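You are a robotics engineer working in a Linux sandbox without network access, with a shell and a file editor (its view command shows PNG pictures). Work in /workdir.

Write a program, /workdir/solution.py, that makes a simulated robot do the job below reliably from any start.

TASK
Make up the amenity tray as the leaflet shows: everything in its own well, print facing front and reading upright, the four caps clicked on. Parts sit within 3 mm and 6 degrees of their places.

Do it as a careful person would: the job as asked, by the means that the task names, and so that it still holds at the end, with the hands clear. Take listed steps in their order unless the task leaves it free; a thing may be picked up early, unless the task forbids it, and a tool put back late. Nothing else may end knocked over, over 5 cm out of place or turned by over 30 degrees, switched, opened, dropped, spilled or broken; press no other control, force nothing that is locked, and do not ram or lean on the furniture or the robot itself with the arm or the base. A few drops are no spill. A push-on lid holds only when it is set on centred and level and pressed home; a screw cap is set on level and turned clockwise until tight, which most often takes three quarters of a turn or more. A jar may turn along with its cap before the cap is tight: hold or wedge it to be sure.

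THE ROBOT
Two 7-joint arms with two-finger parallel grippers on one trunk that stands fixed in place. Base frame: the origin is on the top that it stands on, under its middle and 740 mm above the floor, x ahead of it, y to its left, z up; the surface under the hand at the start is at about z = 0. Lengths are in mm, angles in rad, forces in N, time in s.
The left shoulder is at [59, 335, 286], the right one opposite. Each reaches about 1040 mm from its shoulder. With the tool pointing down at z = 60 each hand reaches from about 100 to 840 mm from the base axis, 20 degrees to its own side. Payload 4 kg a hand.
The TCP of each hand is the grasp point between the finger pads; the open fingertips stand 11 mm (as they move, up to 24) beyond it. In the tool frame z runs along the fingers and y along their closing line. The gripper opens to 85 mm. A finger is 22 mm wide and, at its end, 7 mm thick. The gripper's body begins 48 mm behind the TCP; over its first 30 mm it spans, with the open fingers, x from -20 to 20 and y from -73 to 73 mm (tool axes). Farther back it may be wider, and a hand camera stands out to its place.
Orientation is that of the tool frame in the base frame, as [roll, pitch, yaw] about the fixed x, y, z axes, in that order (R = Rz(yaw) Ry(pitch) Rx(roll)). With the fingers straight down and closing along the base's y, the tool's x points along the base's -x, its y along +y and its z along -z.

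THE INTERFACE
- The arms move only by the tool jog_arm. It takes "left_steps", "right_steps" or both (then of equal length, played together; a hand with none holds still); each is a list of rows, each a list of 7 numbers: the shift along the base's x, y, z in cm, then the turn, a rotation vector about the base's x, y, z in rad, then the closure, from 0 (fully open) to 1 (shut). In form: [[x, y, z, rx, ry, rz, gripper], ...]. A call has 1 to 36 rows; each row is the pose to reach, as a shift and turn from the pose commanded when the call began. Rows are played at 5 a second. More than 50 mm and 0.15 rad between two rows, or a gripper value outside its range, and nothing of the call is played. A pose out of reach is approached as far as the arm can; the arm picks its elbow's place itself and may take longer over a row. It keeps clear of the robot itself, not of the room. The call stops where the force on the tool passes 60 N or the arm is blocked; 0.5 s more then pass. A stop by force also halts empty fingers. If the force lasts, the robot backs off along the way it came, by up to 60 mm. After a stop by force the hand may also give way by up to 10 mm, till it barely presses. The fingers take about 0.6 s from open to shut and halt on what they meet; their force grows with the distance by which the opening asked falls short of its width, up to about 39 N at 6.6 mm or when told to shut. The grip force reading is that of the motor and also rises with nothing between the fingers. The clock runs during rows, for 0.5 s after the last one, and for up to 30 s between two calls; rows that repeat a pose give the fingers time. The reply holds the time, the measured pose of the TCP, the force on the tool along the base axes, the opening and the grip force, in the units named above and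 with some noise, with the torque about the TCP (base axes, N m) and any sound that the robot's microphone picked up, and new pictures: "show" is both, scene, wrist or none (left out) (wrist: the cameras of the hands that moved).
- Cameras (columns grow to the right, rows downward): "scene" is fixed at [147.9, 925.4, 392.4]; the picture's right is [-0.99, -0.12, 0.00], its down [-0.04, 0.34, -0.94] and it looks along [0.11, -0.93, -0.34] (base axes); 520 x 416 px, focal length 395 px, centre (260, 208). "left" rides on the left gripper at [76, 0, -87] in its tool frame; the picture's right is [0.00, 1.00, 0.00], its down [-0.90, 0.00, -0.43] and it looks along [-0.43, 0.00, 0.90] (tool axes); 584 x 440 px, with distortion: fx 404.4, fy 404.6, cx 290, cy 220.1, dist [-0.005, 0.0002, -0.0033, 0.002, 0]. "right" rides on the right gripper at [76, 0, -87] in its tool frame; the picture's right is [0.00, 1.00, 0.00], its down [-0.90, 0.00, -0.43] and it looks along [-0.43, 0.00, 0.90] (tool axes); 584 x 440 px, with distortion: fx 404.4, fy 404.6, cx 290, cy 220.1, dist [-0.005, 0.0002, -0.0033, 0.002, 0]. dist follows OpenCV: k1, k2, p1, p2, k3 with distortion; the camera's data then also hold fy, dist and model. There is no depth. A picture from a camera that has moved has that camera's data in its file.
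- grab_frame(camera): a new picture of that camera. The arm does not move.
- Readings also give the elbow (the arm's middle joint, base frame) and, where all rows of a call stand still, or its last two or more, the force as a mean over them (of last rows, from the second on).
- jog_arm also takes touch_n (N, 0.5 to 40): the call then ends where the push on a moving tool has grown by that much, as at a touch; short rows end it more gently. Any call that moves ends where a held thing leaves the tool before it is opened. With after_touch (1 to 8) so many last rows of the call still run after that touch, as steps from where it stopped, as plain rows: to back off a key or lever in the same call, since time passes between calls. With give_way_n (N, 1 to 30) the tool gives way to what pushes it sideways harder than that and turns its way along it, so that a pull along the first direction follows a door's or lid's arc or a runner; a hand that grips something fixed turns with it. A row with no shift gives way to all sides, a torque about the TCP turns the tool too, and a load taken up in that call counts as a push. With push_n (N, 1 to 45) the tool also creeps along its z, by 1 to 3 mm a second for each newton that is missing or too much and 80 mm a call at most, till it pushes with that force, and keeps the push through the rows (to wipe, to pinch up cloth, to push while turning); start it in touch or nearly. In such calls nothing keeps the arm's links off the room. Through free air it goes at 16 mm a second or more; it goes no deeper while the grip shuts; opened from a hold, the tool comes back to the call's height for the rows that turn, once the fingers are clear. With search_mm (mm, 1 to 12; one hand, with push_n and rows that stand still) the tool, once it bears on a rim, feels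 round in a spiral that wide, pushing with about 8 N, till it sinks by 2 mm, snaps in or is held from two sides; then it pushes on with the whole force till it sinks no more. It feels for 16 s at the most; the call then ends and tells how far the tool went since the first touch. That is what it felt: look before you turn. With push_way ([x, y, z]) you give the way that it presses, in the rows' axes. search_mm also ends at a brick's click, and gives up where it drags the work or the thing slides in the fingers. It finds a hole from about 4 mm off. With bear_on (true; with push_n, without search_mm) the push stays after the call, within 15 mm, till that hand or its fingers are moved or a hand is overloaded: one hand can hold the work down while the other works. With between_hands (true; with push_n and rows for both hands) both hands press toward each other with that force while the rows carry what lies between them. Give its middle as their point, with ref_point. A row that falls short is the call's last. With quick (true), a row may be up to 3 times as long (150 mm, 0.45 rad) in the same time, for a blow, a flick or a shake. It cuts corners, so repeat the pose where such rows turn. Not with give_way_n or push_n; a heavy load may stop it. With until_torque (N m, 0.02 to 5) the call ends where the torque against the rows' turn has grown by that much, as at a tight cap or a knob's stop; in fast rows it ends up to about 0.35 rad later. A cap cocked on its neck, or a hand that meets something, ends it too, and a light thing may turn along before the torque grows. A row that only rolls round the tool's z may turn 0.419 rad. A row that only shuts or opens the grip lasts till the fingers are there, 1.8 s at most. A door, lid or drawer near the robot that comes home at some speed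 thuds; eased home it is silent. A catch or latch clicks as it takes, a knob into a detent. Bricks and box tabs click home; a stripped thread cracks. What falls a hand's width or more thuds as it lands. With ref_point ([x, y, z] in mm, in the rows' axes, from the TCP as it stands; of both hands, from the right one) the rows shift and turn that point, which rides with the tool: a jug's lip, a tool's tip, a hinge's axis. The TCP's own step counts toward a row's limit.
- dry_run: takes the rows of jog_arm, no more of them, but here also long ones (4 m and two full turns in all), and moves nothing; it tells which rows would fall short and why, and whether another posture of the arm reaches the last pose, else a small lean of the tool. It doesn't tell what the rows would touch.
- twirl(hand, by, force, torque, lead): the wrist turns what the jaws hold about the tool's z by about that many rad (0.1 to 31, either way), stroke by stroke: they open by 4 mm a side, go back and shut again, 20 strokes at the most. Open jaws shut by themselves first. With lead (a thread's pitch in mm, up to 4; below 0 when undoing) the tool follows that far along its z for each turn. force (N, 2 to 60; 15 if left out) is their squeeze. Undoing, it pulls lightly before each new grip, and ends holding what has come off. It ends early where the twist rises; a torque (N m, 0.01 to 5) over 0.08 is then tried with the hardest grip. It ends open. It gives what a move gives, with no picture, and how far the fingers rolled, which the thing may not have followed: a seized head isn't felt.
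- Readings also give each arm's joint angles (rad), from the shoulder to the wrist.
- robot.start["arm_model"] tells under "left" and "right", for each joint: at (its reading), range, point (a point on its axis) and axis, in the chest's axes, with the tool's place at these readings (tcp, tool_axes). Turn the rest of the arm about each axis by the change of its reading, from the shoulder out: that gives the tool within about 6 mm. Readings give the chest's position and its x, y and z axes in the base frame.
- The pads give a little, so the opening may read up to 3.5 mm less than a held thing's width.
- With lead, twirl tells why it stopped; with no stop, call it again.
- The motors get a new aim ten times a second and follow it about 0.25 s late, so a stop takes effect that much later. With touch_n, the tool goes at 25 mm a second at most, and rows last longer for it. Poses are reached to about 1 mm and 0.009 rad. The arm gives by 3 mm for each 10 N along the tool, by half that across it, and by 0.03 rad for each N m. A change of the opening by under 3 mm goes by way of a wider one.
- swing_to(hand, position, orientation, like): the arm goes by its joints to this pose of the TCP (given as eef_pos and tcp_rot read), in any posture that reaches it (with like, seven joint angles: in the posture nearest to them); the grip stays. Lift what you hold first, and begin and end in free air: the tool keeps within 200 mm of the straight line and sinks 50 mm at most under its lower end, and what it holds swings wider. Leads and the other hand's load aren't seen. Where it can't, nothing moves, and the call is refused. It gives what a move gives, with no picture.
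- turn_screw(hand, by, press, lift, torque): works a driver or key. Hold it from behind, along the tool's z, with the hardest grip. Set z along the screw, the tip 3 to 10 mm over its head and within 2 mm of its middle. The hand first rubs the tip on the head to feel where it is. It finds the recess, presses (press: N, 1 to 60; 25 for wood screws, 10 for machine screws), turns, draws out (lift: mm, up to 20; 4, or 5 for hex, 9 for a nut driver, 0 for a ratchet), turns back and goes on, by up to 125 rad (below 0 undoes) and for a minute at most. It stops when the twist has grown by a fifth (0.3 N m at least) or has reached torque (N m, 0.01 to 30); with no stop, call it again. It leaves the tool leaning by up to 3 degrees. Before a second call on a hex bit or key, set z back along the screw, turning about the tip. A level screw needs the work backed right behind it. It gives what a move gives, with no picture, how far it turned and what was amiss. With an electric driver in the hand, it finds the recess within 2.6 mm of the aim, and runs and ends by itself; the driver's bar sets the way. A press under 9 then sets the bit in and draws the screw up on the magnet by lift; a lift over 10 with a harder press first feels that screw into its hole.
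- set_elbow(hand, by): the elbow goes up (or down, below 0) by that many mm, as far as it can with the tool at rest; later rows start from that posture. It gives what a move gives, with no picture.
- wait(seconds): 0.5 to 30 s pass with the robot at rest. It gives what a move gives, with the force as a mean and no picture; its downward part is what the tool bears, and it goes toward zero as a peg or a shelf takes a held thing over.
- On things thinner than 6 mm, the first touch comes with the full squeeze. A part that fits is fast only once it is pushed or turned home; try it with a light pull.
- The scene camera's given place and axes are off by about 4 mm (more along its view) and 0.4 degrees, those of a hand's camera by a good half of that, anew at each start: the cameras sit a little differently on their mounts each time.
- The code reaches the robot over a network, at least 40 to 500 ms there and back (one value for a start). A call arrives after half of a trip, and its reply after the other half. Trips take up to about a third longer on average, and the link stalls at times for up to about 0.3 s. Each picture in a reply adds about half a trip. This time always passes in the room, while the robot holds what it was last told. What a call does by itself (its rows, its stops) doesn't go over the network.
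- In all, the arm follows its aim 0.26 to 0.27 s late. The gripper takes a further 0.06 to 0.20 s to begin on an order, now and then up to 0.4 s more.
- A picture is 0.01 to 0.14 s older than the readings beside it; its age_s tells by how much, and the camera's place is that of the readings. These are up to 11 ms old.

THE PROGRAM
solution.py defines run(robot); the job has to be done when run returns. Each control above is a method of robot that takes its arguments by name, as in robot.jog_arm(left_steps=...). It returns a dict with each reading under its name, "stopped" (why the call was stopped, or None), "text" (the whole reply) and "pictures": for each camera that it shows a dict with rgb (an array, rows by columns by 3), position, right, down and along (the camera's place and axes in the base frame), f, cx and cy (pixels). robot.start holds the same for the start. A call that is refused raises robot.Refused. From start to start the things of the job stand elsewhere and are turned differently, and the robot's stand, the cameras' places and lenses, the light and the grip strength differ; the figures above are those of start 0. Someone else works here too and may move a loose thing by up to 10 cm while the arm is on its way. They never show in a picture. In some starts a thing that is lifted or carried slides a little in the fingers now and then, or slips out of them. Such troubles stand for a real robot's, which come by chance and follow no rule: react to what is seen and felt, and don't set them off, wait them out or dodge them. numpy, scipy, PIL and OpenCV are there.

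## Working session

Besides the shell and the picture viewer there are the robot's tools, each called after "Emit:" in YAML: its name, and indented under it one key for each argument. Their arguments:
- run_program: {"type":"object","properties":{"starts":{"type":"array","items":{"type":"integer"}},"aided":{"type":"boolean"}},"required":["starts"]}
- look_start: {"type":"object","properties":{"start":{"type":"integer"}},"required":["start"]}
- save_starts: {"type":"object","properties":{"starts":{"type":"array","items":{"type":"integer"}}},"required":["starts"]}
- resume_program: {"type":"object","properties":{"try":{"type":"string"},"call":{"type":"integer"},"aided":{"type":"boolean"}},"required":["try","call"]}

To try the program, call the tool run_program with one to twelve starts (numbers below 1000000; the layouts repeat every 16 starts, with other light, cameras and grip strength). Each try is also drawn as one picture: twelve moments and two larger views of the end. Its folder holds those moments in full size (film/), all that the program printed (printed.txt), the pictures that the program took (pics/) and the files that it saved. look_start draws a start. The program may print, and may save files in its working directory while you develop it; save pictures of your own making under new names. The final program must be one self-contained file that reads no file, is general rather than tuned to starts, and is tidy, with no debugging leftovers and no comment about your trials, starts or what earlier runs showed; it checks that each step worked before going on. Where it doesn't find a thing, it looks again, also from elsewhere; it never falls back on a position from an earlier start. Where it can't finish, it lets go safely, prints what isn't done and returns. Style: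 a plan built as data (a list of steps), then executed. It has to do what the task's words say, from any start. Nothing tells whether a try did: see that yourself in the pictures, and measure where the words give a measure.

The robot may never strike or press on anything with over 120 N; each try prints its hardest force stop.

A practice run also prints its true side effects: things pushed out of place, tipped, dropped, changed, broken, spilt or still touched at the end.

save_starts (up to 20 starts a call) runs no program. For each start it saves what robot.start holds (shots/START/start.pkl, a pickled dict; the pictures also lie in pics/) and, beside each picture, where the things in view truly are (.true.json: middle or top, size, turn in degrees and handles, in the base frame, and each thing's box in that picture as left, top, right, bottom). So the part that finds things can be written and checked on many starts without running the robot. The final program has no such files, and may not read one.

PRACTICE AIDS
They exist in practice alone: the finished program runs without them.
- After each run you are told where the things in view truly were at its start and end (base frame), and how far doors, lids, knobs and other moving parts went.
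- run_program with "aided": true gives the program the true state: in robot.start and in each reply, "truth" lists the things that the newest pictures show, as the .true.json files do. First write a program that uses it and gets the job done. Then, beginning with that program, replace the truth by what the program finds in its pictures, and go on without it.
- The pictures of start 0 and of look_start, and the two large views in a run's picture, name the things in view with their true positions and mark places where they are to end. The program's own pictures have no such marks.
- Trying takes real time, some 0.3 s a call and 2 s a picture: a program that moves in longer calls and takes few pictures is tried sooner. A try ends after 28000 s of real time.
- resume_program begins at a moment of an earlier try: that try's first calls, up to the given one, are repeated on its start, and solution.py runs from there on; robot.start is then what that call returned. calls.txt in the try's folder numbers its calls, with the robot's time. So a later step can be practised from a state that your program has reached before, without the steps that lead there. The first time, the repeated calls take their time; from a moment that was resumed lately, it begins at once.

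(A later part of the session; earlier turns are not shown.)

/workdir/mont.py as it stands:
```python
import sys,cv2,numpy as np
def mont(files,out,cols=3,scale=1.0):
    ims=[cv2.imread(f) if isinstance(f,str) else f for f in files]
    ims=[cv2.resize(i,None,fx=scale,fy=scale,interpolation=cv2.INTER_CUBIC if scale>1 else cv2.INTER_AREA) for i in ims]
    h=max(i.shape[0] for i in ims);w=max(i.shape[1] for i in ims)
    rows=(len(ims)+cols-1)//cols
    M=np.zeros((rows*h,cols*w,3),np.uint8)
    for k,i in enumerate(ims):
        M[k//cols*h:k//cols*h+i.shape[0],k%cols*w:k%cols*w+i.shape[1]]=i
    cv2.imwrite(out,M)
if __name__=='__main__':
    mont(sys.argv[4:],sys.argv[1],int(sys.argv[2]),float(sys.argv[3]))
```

```bash
cd /workdir; python3 mont.py v/m.png 2 1.5 runs/002_start2/pics/000_{scene,right,left}.png; ls runs/*
```

```text
pics
```

View /workdir/v/m.png

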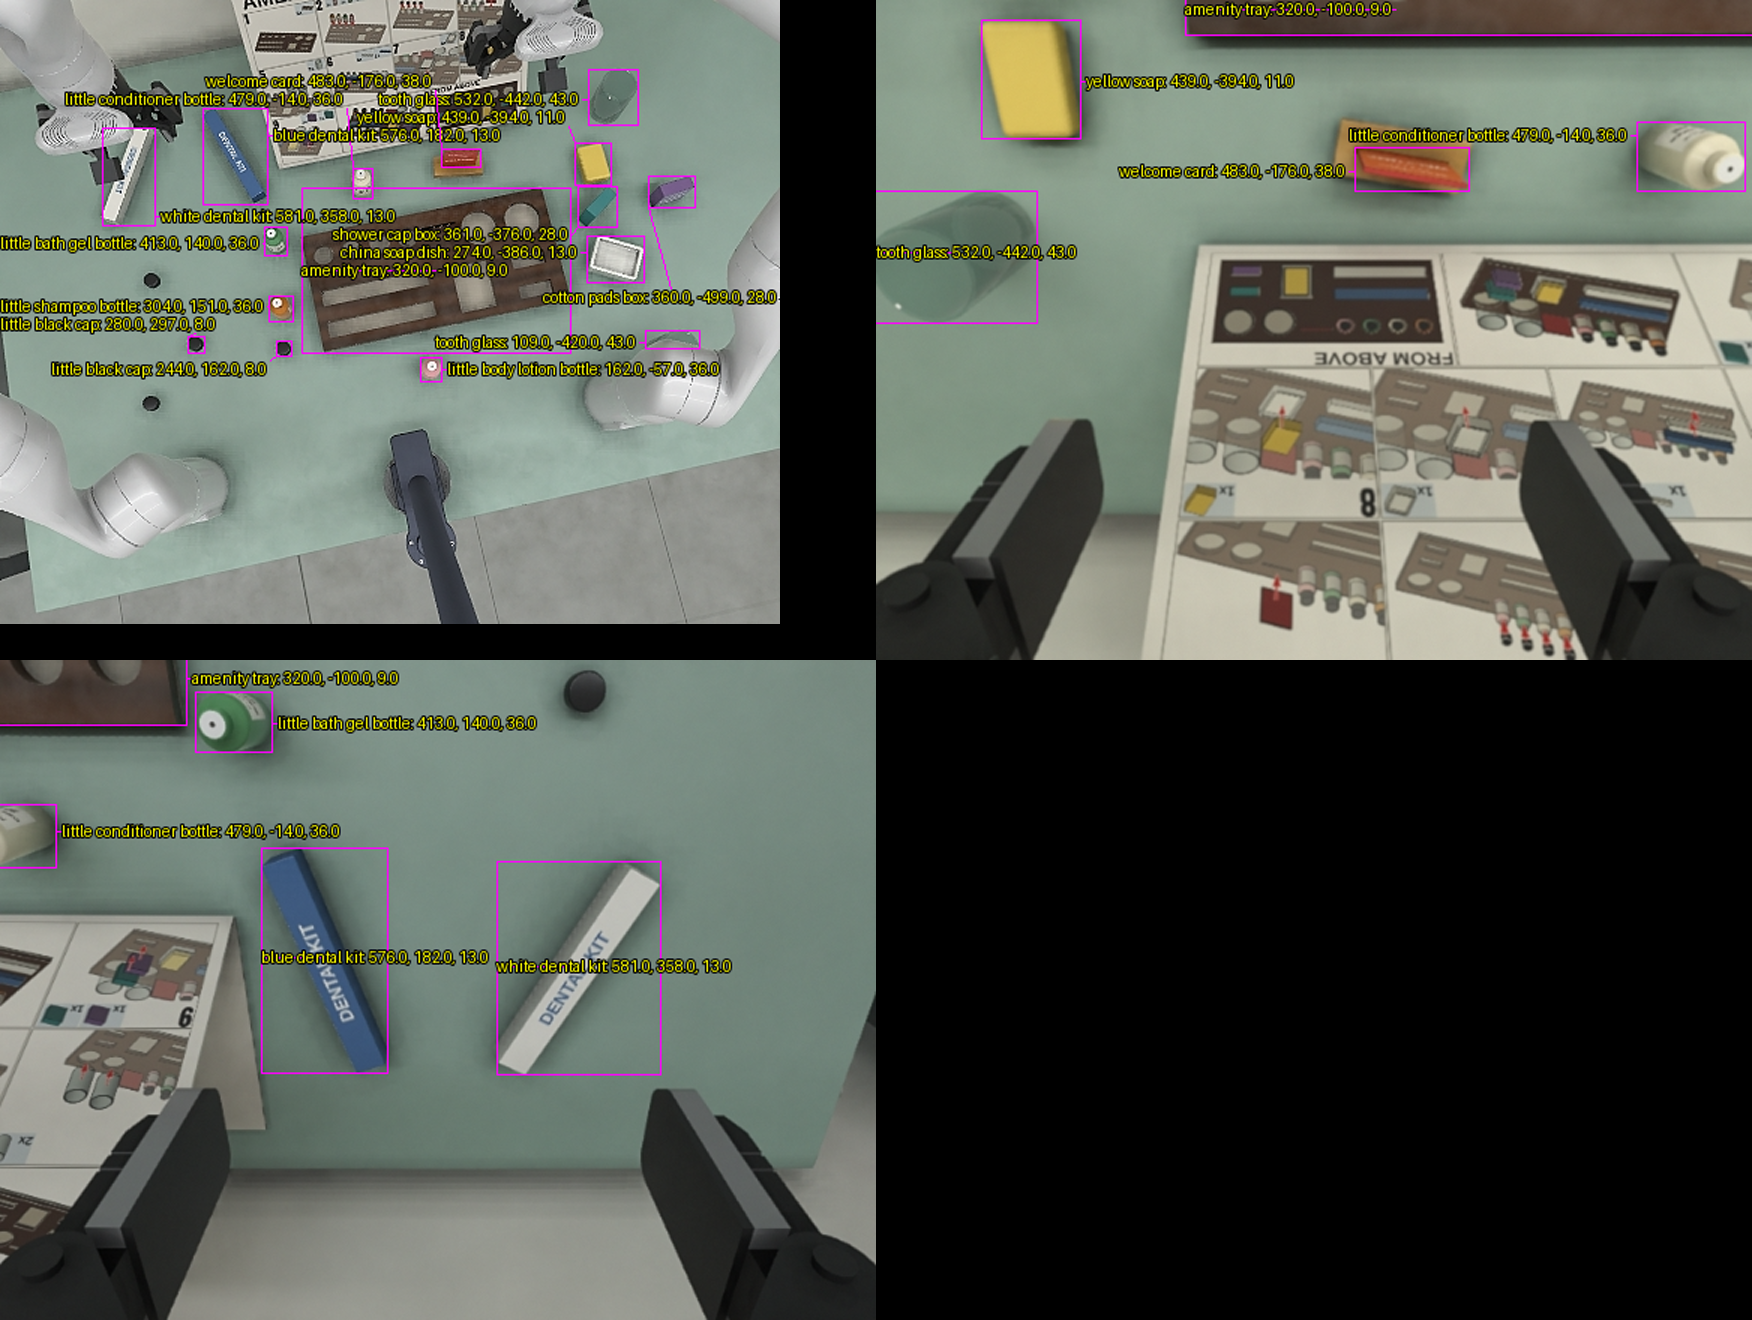

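```bash
cd /workdir; cat > lib0.py <<'E'
import numpy as np, cv2, pickle, os, time
from scipy.spatial.transform import Rotation as Rot
DOWN=np.diag([-1.,1.,-1.])
def Rz(a): return Rot.from_rotvec([0,0,a]).as_matrix()
def Ry(a): return Rot.from_rotvec([0,a,0]).as_matrix()
def Rx(a): return Rot.from_rotvec([a,0,0]).as_matrix()
class Arm:
    def __init__(s,robot,name):
        s.robot=robot;s.name=name;s.last=robot.start;s.grip=0.;s.sync()
    def meas(s):
        return np.array(s.last[s.name+'_eef_pos'],float),Rot.from_euler('xyz',s.last[s.name+'_tcp_rot']).as_matrix()
    def sync(s): s.p,s.R=s.meas()
    def rd(s,k): return s.last[s.name+'_'+k]
    def go(s,p=None,R=None,grip=None,step=45.,turn=.14,hold=0,**kw):
        p=s.p if p is None else np.array(p,float); R=s.R if R is None else R
        if grip is not None: s.grip=grip
        while True:
            d=p-s.p; rv=Rot.from_matrix(R@s.R.T).as_rotvec()
            n=max(1,int(np.ceil(max(np.linalg.norm(d)/step,np.linalg.norm(rv)/turn))))
            m=min(n,36-hold)
            rows=[[*map(float,d*k/n/10),*map(float,rv*k/n),s.grip] for k in range(1,m+1)]
            rows+=[rows[-1]]*hold
            s.last=s.robot.jog_arm(**{s.name+'_steps':rows},**(kw if m==n else {}))
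            if s.last['stopped']:
                print('stopped',s.last['stopped']); s.sync(); return s.last
            s.p=s.p+d*m/n; s.R=Rot.from_rotvec(rv*m/n).as_matrix()@s.R
            if m==n: return s.last
    def err(s):
        p,R=s.meas(); return np.round(p-s.p,2),np.round(Rot.from_matrix(R@s.R.T).as_rotvec(),4)
def find(tr,name):
    return [t for t in tr if name in t['name']]
E
cat > e1.py <<'E'
def run(robot):
    print(os.getcwd(), os.listdir('.'), os.cpu_count(), dir(robot))
    print(robot.start.get('truth'))
    L=Arm(robot,'left');A=Arm(robot,'right')
    out=[]
    L.go([400,400,350])
    for y,z,x,pit in [(-60,260,400,.55),(-170,130,490,.55),(-60,130,490,.55),(50,130,490,.55),(50,230,540,.55),(-60,230,540,.55),(-170,230,540,.55)]:
        r=A.go([x,y,z],Ry(-pit)@DOWN,hold=1,show='wrist'); print(A.err(),A.rd('joint angles'),r['clock'])
        out.append(r)
    print(r['text'])
    for y,z,x,pit in [(-100,260,380,-.445),(-200,100,390,-.445),(0,100,390,-.445)]:
        r=A.go([x,y,z],Ry(-pit)@DOWN,hold=1,show='wrist'); print(A.err(),A.rd('joint angles'),r['clock'])
        out.append(r)
    pickle.dump(out,open('out.pkl','wb'))
E
cat lib0.py e1.py > solution.py
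```

```text
(no output)
```

Emit:
run_program:
  starts: [2]
  aided: true

```text
start 2: the program ran to its end; ended at 23 s after 11 calls; force stops 0; side effects: none; picture: runs/003_start2/film.png
truly, at the start (base frame, mm): amenity tray middle [320.0, -100.0, 9.0], turned -90.0 degrees; little shampoo bottle middle [304.0, 151.0, 36.0], turned 33.0 degrees; little conditioner bottle middle [479.0, -14.0, 36.0], turned -87.0 degrees; little bath gel bottle middle [413.0, 140.0, 36.0], turned -105.0 degrees; little body lotion bottle middle [162.0, -57.0, 36.0], turned 64.0 degrees; tooth glass middle [532.0, -442.0, 43.0], turned -173.0 degrees; tooth glass middle [109.0, -420.0, 43.0], turned 178.0 degrees; blue dental kit middle [576.0, 182.0, 13.0], turned -161.0 degrees; white dental kit middle [581.0, 358.0, 13.0], turned 152.0 degrees; shower cap box middle [361.0, -376.0, 28.0], turned 124.0 degrees; cotton pads box middle [360.0, -499.0, 28.0], turned -84.0 degrees; china soap dish middle [274.0, -386.0, 13.0], turned -29.0 degrees; yellow soap middle [439.0, -394.0, 11.0], turned 91.0 degrees; welcome card middle [483.0, -176.0, 38.0], turned -99.0 degrees; little black cap middle [244.0, 162.0, 8.0], turned -35.0 degrees; little black cap middle [280.0, 297.0, 8.0], turned 111.0 degrees
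truly, at the end (base frame, mm): amenity tray middle [320.0, -100.0, 9.0], turned -90.0 degrees; little shampoo bottle middle [304.0, 151.0, 36.0], turned 33.0 degrees; little conditioner bottle middle [479.0, -14.0, 36.0], turned -87.0 degrees; little bath gel bottle middle [413.0, 140.0, 36.0], turned -105.0 degrees; little body lotion bottle middle [162.0, -57.0, 36.0], turned 64.0 degrees; tooth glass middle [532.0, -442.0, 43.0], turned -173.0 degrees; tooth glass middle [109.0, -420.0, 43.0], turned 178.0 degrees; blue dental kit middle [576.0, 182.0, 13.0], turned -161.0 degrees; white dental kit middle [581.0, 358.0, 13.0], turned 152.0 degrees; shower cap box middle [361.0, -376.0, 28.0], turned 124.0 degrees; china soap dish middle [274.0, -386.0, 13.0], turned -29.0 degrees; yellow soap middle [439.0, -394.0, 11.0], turned 91.0 degrees; welcome card middle [483.0, -176.0, 38.0], turned -99.0 degrees; little black cap middle [244.0, 162.0, 8.0], turned -35.0 degrees; little black cap middle [280.0, 297.0, 8.0], turned 111.0 degrees; little black cap middle [202.0, 380.0, 8.0], turned 119.0 degrees
{'name': 'yellow soap', 'centre': [439.0, -394.0, 11.0], 'size': [42.0, 62.0, 22.0], 'yaw': 91.0, 'tilt': 0, 'foot_top_z': [0.0, 22.0]}, {'name': 'welcome card', 'centre': [483.0, -176.0, 38.0], 'size': [56.0, 3.0, 70.0], 'yaw': -99.0, 'tilt': 0, 'foot_top_z': [3.0, 73.0]}, {'name': 'little black cap', 'centre': [244.0, 162.0, 8.0], 'size': [23.0, 23.0, 15.0], 'yaw': -35.0, 'tilt': 0, 'foot_top_z': [0.0, 15.0]}, {'name': 'little black cap', 'centre': [280.0, 297.0, 8.0], 'size': [23.0, 23.0, 15.0], 'yaw': 111.0, 'tilt': 0, 'foot_top_z': [0.0, 15.0]}]
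(array([-0.8, -0.2, -0.5]), array([-0.0003,  0.    , -0.0038])) [0.34, 0.227, -0.764, 2.0, 0.866, 0.89, 1.531] 3.9
(array([-1.3,  0.4,  1.1]), array([ 0.0014,  0.002 , -0.0028])) [0.269, 0.433, -0.346, 2.243, 1.585, 0.419, 1.11] 6.2
(array([-0.3,  1.5, -0.5]), array([ 0.0014,  0.002 , -0.0028])) [0.478, 0.557, -0.429, 2.023, 1.328, 0.627, 1.196] 8.1
(array([-0.5, -0.3, -0.4]), array([ 0.0014,  0.002 , -0.0028])) [0.646, 0.7, -0.478, 1.738, 1.185, 0.82, 1.276] 10.1
(array([-0.4,  0.4,  0.2]), array([ 0.0014,  0.002 , -0.0028])) [0.522, 0.625, -0.579, 1.503, 0.977, 0.988, 1.655] 11.9
(array([-0.5, -1.2,  0. ]), array([ 0.0014, -0.    , -0.0028])) [0.281, 0.459, -0.59, 1.78, 0.963, 0.785, 1.719] 13.8
(array([ 1.5, -0.3, -0.5]), array([ 0.0014, -0.    , -0.0028])) [-0.014, 0.335, -0.604, 1.962, 0.902, 0.585, 1.925] 15.7
clock: 15.7
left_eef_pos: [402.0, 398.6, 349.5]
left_tcp_rot: [-3.142, 0.0, 3.141]
left_contact_force: [0.4, 0.9, 0.7]
left_torque: [-0.02, 0.0, -0.01]
left_width: 85.1
left_finger_force: 0.1
left_joint angles: [-1.176, 0.265, -1.239, 1.6, 0.253, 1.456, 3.06]
left_elbow: [91.8, 432.2, 691.5]
right_eef_pos: [541.5, -170.3, 229.5]
right_tcp_rot: [3.14, 0.55, 3.138]
right_contact_force: [-0.1, -0.7, 0.2]
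right_torque: [-0.03, -0.01, 0.04]
right_width: 85.0
right_finger_force: 0.1
right_joint angles: [-0.014, 0.335, -0.604, 1.962, 0.902, 0.585, 1.925]
right_elbow: [194.5, -338.1, 683.4]
right joints allow a turn about the tool's z of: [6.283, -1.396]
chest position: [0.0, 0.0, 285.8]
chest axes: [[1.0, -0.0001, 0.0], [0.0001, 1.0, 0.0], [0.0, 0.0, 1.0]]
(array([-0.5,  1.4, -0.9]), array([0.0014, 0.002 , 0.0009])) [-0.016, 0.698, -0.899, 1.374, 0.199, 1.611, 2.281] 18.5
(array([-1.7, -1. ,  1.3]), array([0.0032, 0.002 , 0.    ])) [-0.211, 0.857, -0.806, 1.691, 0.382, 1.241, 2.423] 20.7
(array([-1.4,  0.8, -0.4]), array([-0.0005,  0.002 ,  0.0018])) [0.232, 1.004, -0.794, 1.337, 0.326, 1.33, 2.166] 22.9
```

```bash
cd /workdir; ls -R runs/003_start2; head -c 1200 runs/003_start2/printed.txt; cat runs/003_start2/calls.txt | cut -c1-200 | head -5; python3 - <<'E'
import cv2,glob
from mont import mont
f=sorted(glob.glob('runs/003_start2/pics/*right.png'))
print(f)
mont([cv2.imread(x)[::-1,::-1] for x in f[2:8]],'v/m.png',3,1.1)
E
```

```text
runs/003_start2:
calls.txt
film
film.png
out.pkl
pics
printed.txt
solution.py

runs/003_start2/film:
00_0s.png
01_0s.png
02_6s.png
03_6s.png
04_6s.png
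05_12s.png
06_12s.png
07_18s.png
08_18s.png
09_18s.png
10_23s.png
11_23s.png

runs/003_start2/pics:
000_left.json
000_left.png
000_right.json
000_right.png
000_scene.json
000_scene.png
002_right.json
002_right.png
003_right.json
003_right.png
005_right.json
005_right.png
006_right.json
006_right.png
007_right.json
007_right.png
009_right.json
009_right.png
010_right.json
010_right.png
011_right.json
011_right.png
013_right.json
013_right.png
014_right.json
014_right.png
/workdir/runs/003_start2 ['.link', 'solution.py', 'printed.txt', 'pics'] 2 ['Refused', '__class__', '__delattr__', '__dict__', '__dir__', '__doc__', '__eq__', '__firstlineno__', '__format__', '__ge__', '__getattr__', '__getattribute__', '__getstate__', '__gt__', '__hash__', '__init__', '__init_subclass__', '__le__', '__lt__', '__module__', '__ne__', '__new__', '__reduce__', '__reduce_ex__', '__repr__', '__setattr__', '__sizeof__', '__static_attributes__', '__str__', '__subclasshook__', '__weakref__', '_answer', '_n', 'start']
[{'name': 'amenity tray', 'centre': [320.0, -100.0, 9.0], 'size': [400.0, 190.0, 18.0], 'yaw': -90.0, 'tilt': 0, 'foot_top_z': [0.0, 18.0]}, {'name': 'little shampoo bottle', 'centre': [304.0, 151.0, 36.0], 'size': [30.0, 30.0, 72.0], 'yaw': 33.0, 'tilt': 0, 'foot_top_z': [0.0, 72.0]}, {'name': 'little conditioner bottle', 'centre': [479.0, -14.0, 36.0], 'size': [30.0, 30.0, 72.0], 'yaw': -87.0, 'tilt': 0, 'foot_top_z': [0.0, 72.0]}, {'name': 'little bath gel bottle', 'centre': [413.0, 140.0, 36.0], 'size': [30.0, 30.0, 72.0], 'yaw': -105.0, 'tilt': 0, 'foot_top_z': [0.0, 72.0]}, {'name': 'little body lotion bottle', 'centre': [162.0, -57.0, 36.0], 'size': [301 1.6 s jog_arm
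2 3.9 s jog_arm
3 6.2 s jog_arm
4 8.1 s jog_arm
5 10.1 s jog_arm
['runs/003_start2/pics/000_right.png', 'runs/003_start2/pics/002_right.png', 'runs/003_start2/pics/003_right.png', 'runs/003_start2/pics/005_right.png', 'runs/003_start2/pics/006_right.png', 'runs/003_start2/pics/007_right.png', 'runs/003_start2/pics/009_right.png', 'runs/003_start2/pics/010_right.png', 'runs/003_start2/pics/011_right.png', 'runs/003_start2/pics/013_right.png', 'runs/003_start2/pics/014_right.png']
```

View /workdir/v/m.png

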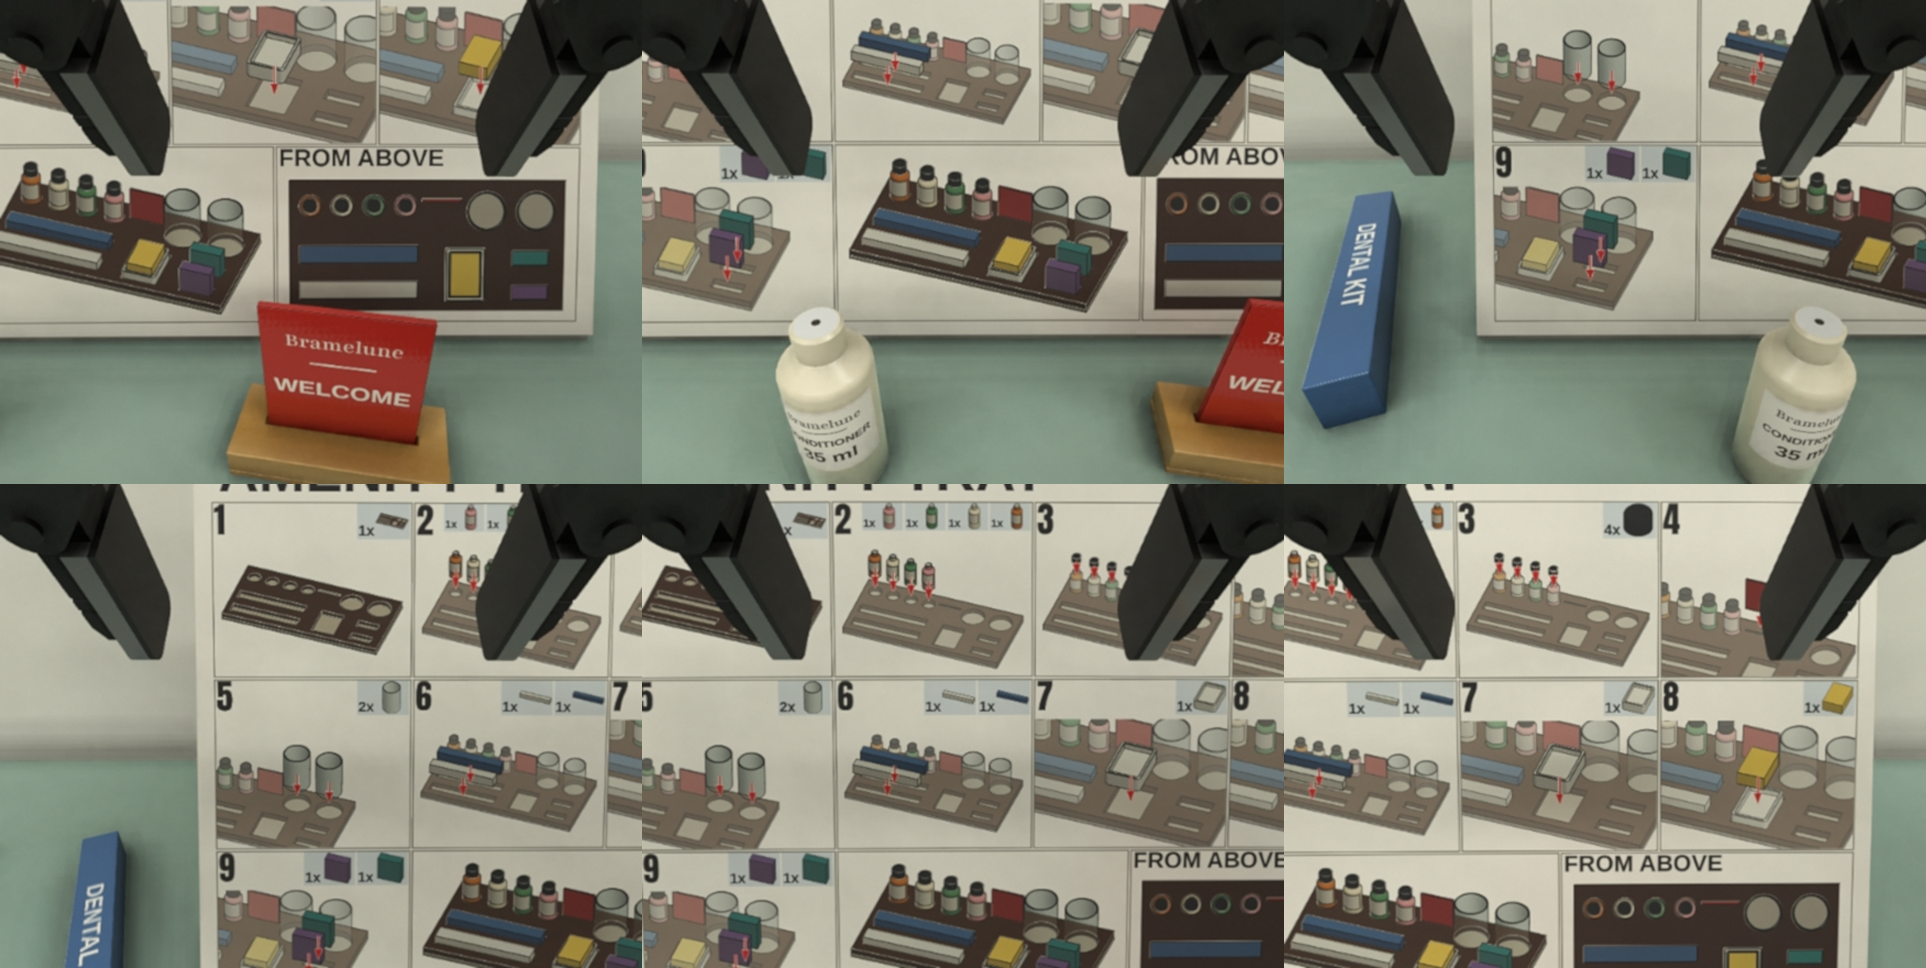

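```bash
cd /workdir; python3 - <<'E'
import cv2,glob
from mont import mont
mont([cv2.imread(f'shots/{s}/pics/000_right.png')[::-1,::-1] for s in range(16)],'v/m.png',4,0.8)
f=sorted(glob.glob('runs/003_start2/pics/*right.png'))
mont([cv2.imread(x)[::-1,::-1] for x in f[8:]],'v/m2.png',3,1.1)
E
```

```text
(no output)
```

View /workdir/v/m.png

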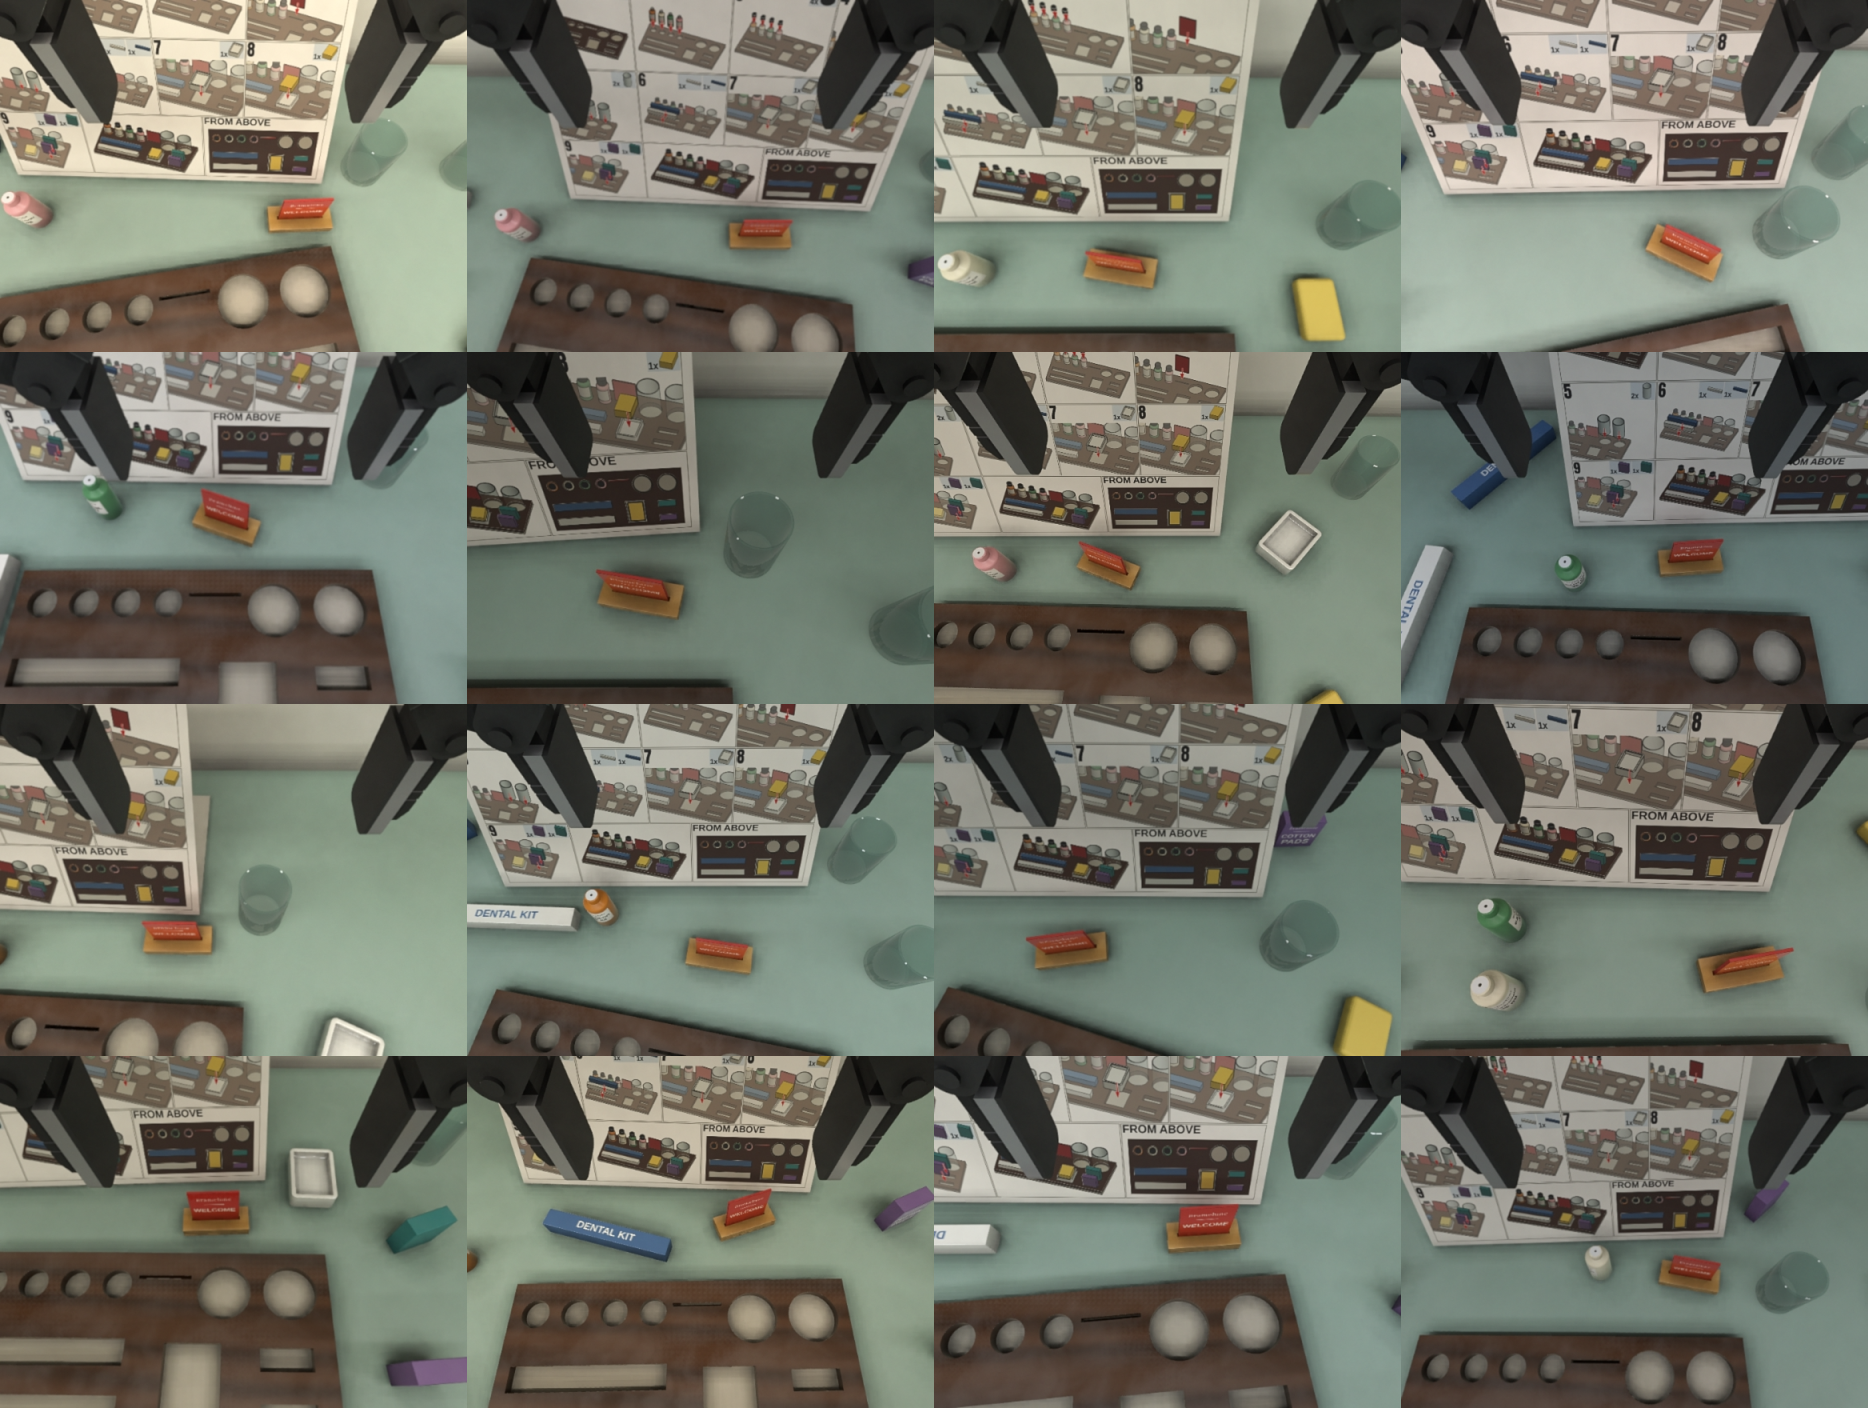

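View /workdir/v/m2.png

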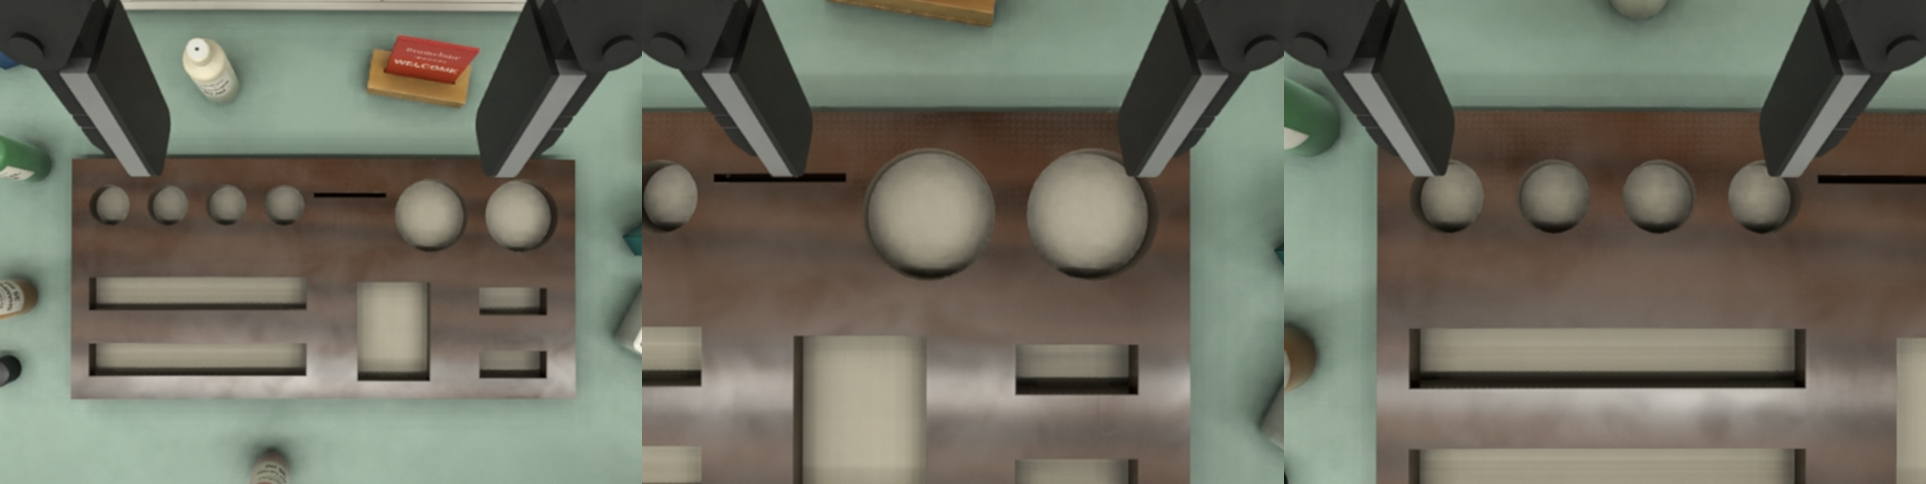

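```bash
cd /workdir; cat > cam0.py <<'E'
import numpy as np, cv2
def proj(pic,P):
    d=np.asarray(P,float)-pic['position']
    z=d@pic['along']; x=d@pic['right']/z; y=d@pic['down']/z
    if pic.get('dist') is not None:
        k1,k2,p1,p2,k3=pic['dist']; r2=x*x+y*y; k=1+k1*r2+k2*r2*r2+k3*r2**3
        x,y=x*k+2*p1*x*y+p2*(r2+2*x*x), y*k+p1*(r2+2*y*y)+2*p2*x*y
    return np.stack([pic['f']*x+pic['cx'],pic.get('fy',pic['f'])*y+pic['cy']],-1)
E
python3 - <<'E'
import pickle,cv2,numpy as np
from cam0 import *
out=pickle.load(open('runs/003_start2/out.pkl','rb'))
ims=[]
for r in out[-3:]:
    pic=r['pictures']['right']; print({k:v for k,v in pic.items() if k!='rgb'}, r['right_eef_pos'],r['right_tcp_rot'])
    S=4
    u,v=np.meshgrid(np.arange(-210*S,210*S)/S,-np.arange(-105*S,105*S)/S)
    P=np.stack([320+v,-100-u,0*u+18],-1)
    q=proj(pic,P).astype(np.float32)
    im=cv2.remap(pic['rgb'],q[...,0],q[...,1],cv2.INTER_CUBIC)[...,::-1].copy()
    for x in range(-200,201,20):
        cv2.line(im,((x+210)*S,0),((x+210)*S,30),(0,255,255)); cv2.putText(im,str(x),((x+210)*S,20),0,.4,(0,0,0))
    for y in range(-100,101,20):
        cv2.line(im,(0,(105-y)*S),(30,(105-y)*S),(0,255,255)); cv2.putText(im,str(y),(0,(105-y)*S),0,.4,(0,0,0))
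    ims.append(im)
cv2.imwrite('v/m.png',np.vstack([ims[0],np.hstack([ims[2][:,:840],ims[1][:,840:]])]))
print(out[-1].keys())
E
```

```text
{'position': array([347.9, -98.5, 369.7]), 'right': array([-0.0017,  1.    ,  0.0022]), 'down': array([ 1.    ,  0.0017, -0.0029]), 'along': array([-0.0029,  0.0022, -1.    ]), 'f': 404.4, 'cx': 290.0, 'cy': 220.1, 'fy': 404.6, 'dist': array([-0.005 ,  0.0002, -0.0033,  0.002 ,  0.    ]), 'model': 'radial', 'age_s': 0.029} [379.5, -98.6, 259.1] [3.14, -0.447, -3.14]
{'position': array([ 356.9, -200.8,  212. ]), 'right': array([-4.0e-04,  1.0e+00,  3.1e-03]), 'down': array([ 1.0e+00,  4.0e-04, -4.4e-03]), 'along': array([-0.0044,  0.0031, -1.    ]), 'f': 404.4, 'cx': 290.0, 'cy': 220.1, 'fy': 404.6, 'dist': array([-0.005 ,  0.0002, -0.0033,  0.002 ,  0.    ]), 'model': 'radial', 'age_s': 0.02} [388.3, -201.0, 101.3] [3.138, -0.447, -3.14]
{'position': array([357.3,   1. , 210.2]), 'right': array([-1.6e-03,  1.0e+00,  5.0e-04]), 'down': array([ 1.    ,  0.0016, -0.0038]), 'along': array([-3.8e-03,  5.0e-04, -1.0e+00]), 'f': 404.4, 'cx': 290.0, 'cy': 220.1, 'fy': 404.6, 'dist': array([-0.005 ,  0.0002, -0.0033,  0.002 ,  0.    ]), 'model': 'radial', 'age_s': 0.025} [388.6, 0.8, 99.6] [-3.141, -0.447, -3.14]
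dict_keys(['stopped', 'text', 'clock', 'left_eef_pos', 'left_tcp_rot', 'left_contact_force', 'left_torque', 'left_width', 'left_finger_force', 'left_joint angles', 'left_elbow', 'right_eef_pos', 'right_tcp_rot', 'right_contact_force', 'right_torque', 'right_width', 'right_finger_force', 'right_joint angles', 'right_elbow', "right joints allow a turn about the tool's z of", 'chest position', 'chest axes', 'truth', 'pictures'])
```

View /workdir/v/m.png

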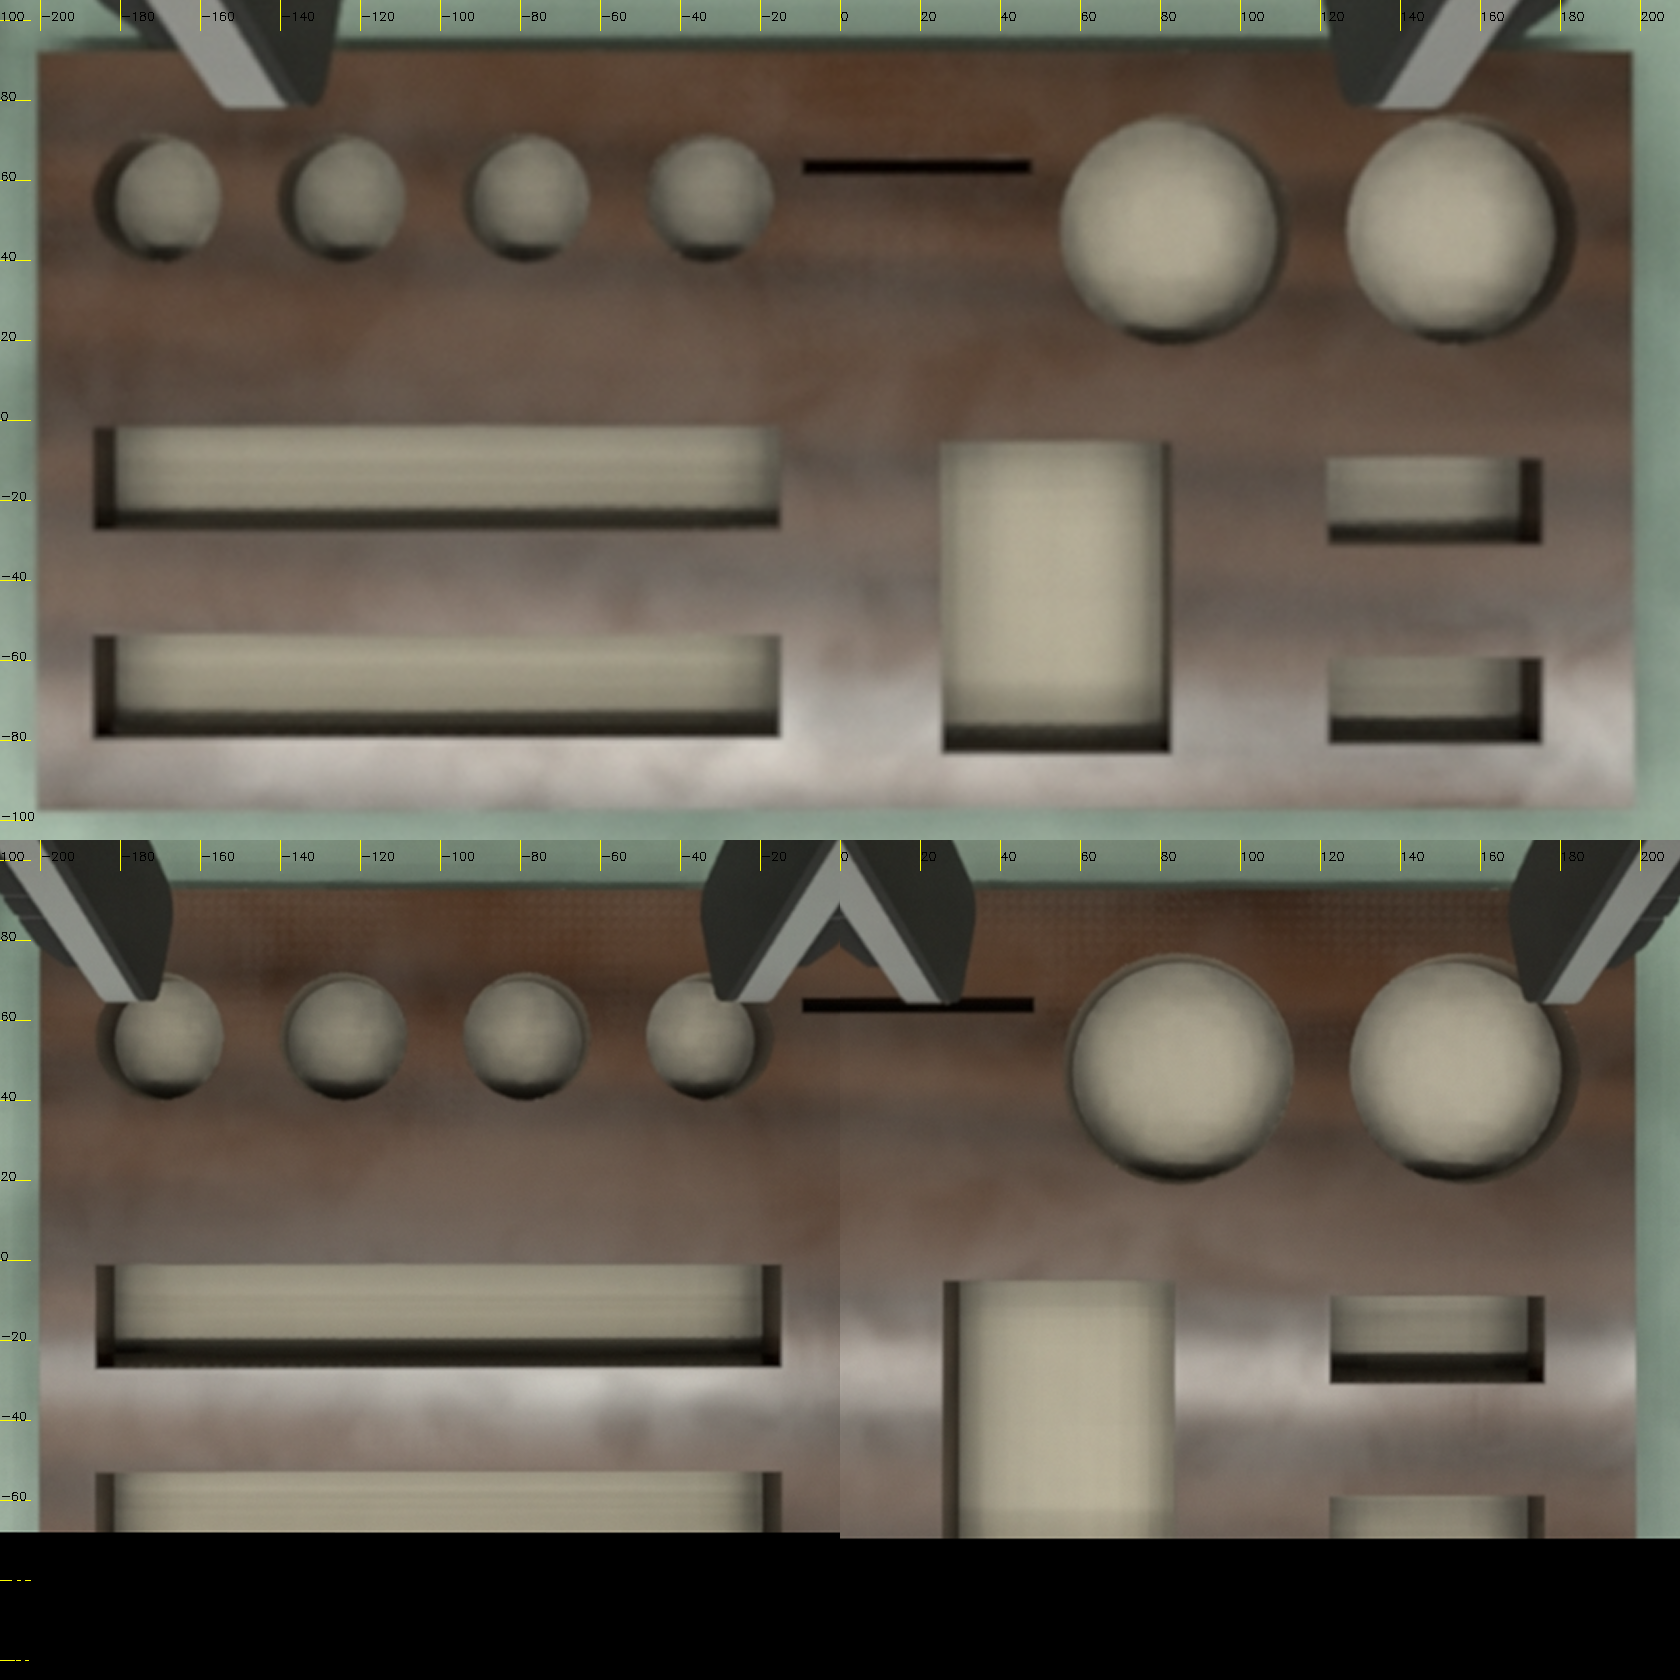

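```bash
cd /workdir
cat > e2.py <<'E'
def run(robot):
    L=Arm(robot,'left');A=Arm(robot,'right')
    out=[]
    L.go([400,400,350])
    r=robot.dry_run(right_steps=[[-10,0,-20,0,0,0,0],[-38,-19,-22,0,0,0,0],[-38,-19,-26,0,0,3,0],[0,0,0,0,0,6,0]]); print({k:v for k,v in r.items() if k not in('truth',)})
    r=robot.dry_run(right_steps=[[-10,0,-20,0,0,1,0]]); print({k:v for k,v in r.items() if k not in('truth',)})
    for tgt,yaw in [([380,-150,110],0),([380,-50,110],-1.5),([300,-200,110],-1.5)]:
        tgt=np.array(tgt,float);RT=Rz(yaw)@DOWN
        A.go(tgt,RT)
        for i in range(6):
            p,R=A.meas(); e=tgt-p; er=Rot.from_matrix(RT@R.T).as_rotvec()
            print(i,np.round(e,2),np.round(er,4),A.last['clock'],A.rd('contact_force'))
            if i==0: A.last=robot.wait(seconds=.5)
            else: A.go(A.p+e,Rot.from_rotvec(er).as_matrix()@A.R)
        for i in range(4):
            A.go(A.p+[0,0,-5]); p,R=A.meas(); print('down',np.round(tgt-p,2),np.round(Rot.from_matrix(RT@R.T).as_rotvec(),4))
    for x,y,z,yaw in [(260,-100,250,0),(330,-150,120,-.7),(320,-60,200,-1.57),(400,-100,220,-3.0),(330,-30,110,-2.6)]:
        r=A.go([x,y,z],Rz(yaw)@DOWN,hold=1,show='wrist'); print(A.err(),A.rd('joint angles'),r['clock'])
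        out.append(r)
    A.go([400,-330,330],Rz(-1.0)@DOWN)
    A.go([400,-330,330],DOWN)
    L.go([400,0,250],Rz(-1.571)@DOWN)
    r=A.go([400,-260,330],Rx(1.3)@Ry(.445)@DOWN,hold=1,show='wrist');out.append(r); print(A.err(),A.rd('joint angles'))
    for g in (.1,.2,.3,.4,.5,.6,.7,.8,.9,1):
        L.go(grip=g); print(g,L.rd('width'),L.rd('finger_force'),L.last['clock'])
        if g in(.6,1): r=robot.grab_frame(camera='right'); r['L']=L.meas();out.append(r)
    L.go([400,0,250],DOWN)
    r=robot.grab_frame(camera='right'); r['L']=L.meas();out.append(r); print(r.keys(),r['text'])
    pickle.dump(out,open('out.pkl','wb'))
E
cat lib0.py e2.py > solution.py
```

```text
(no output)
```

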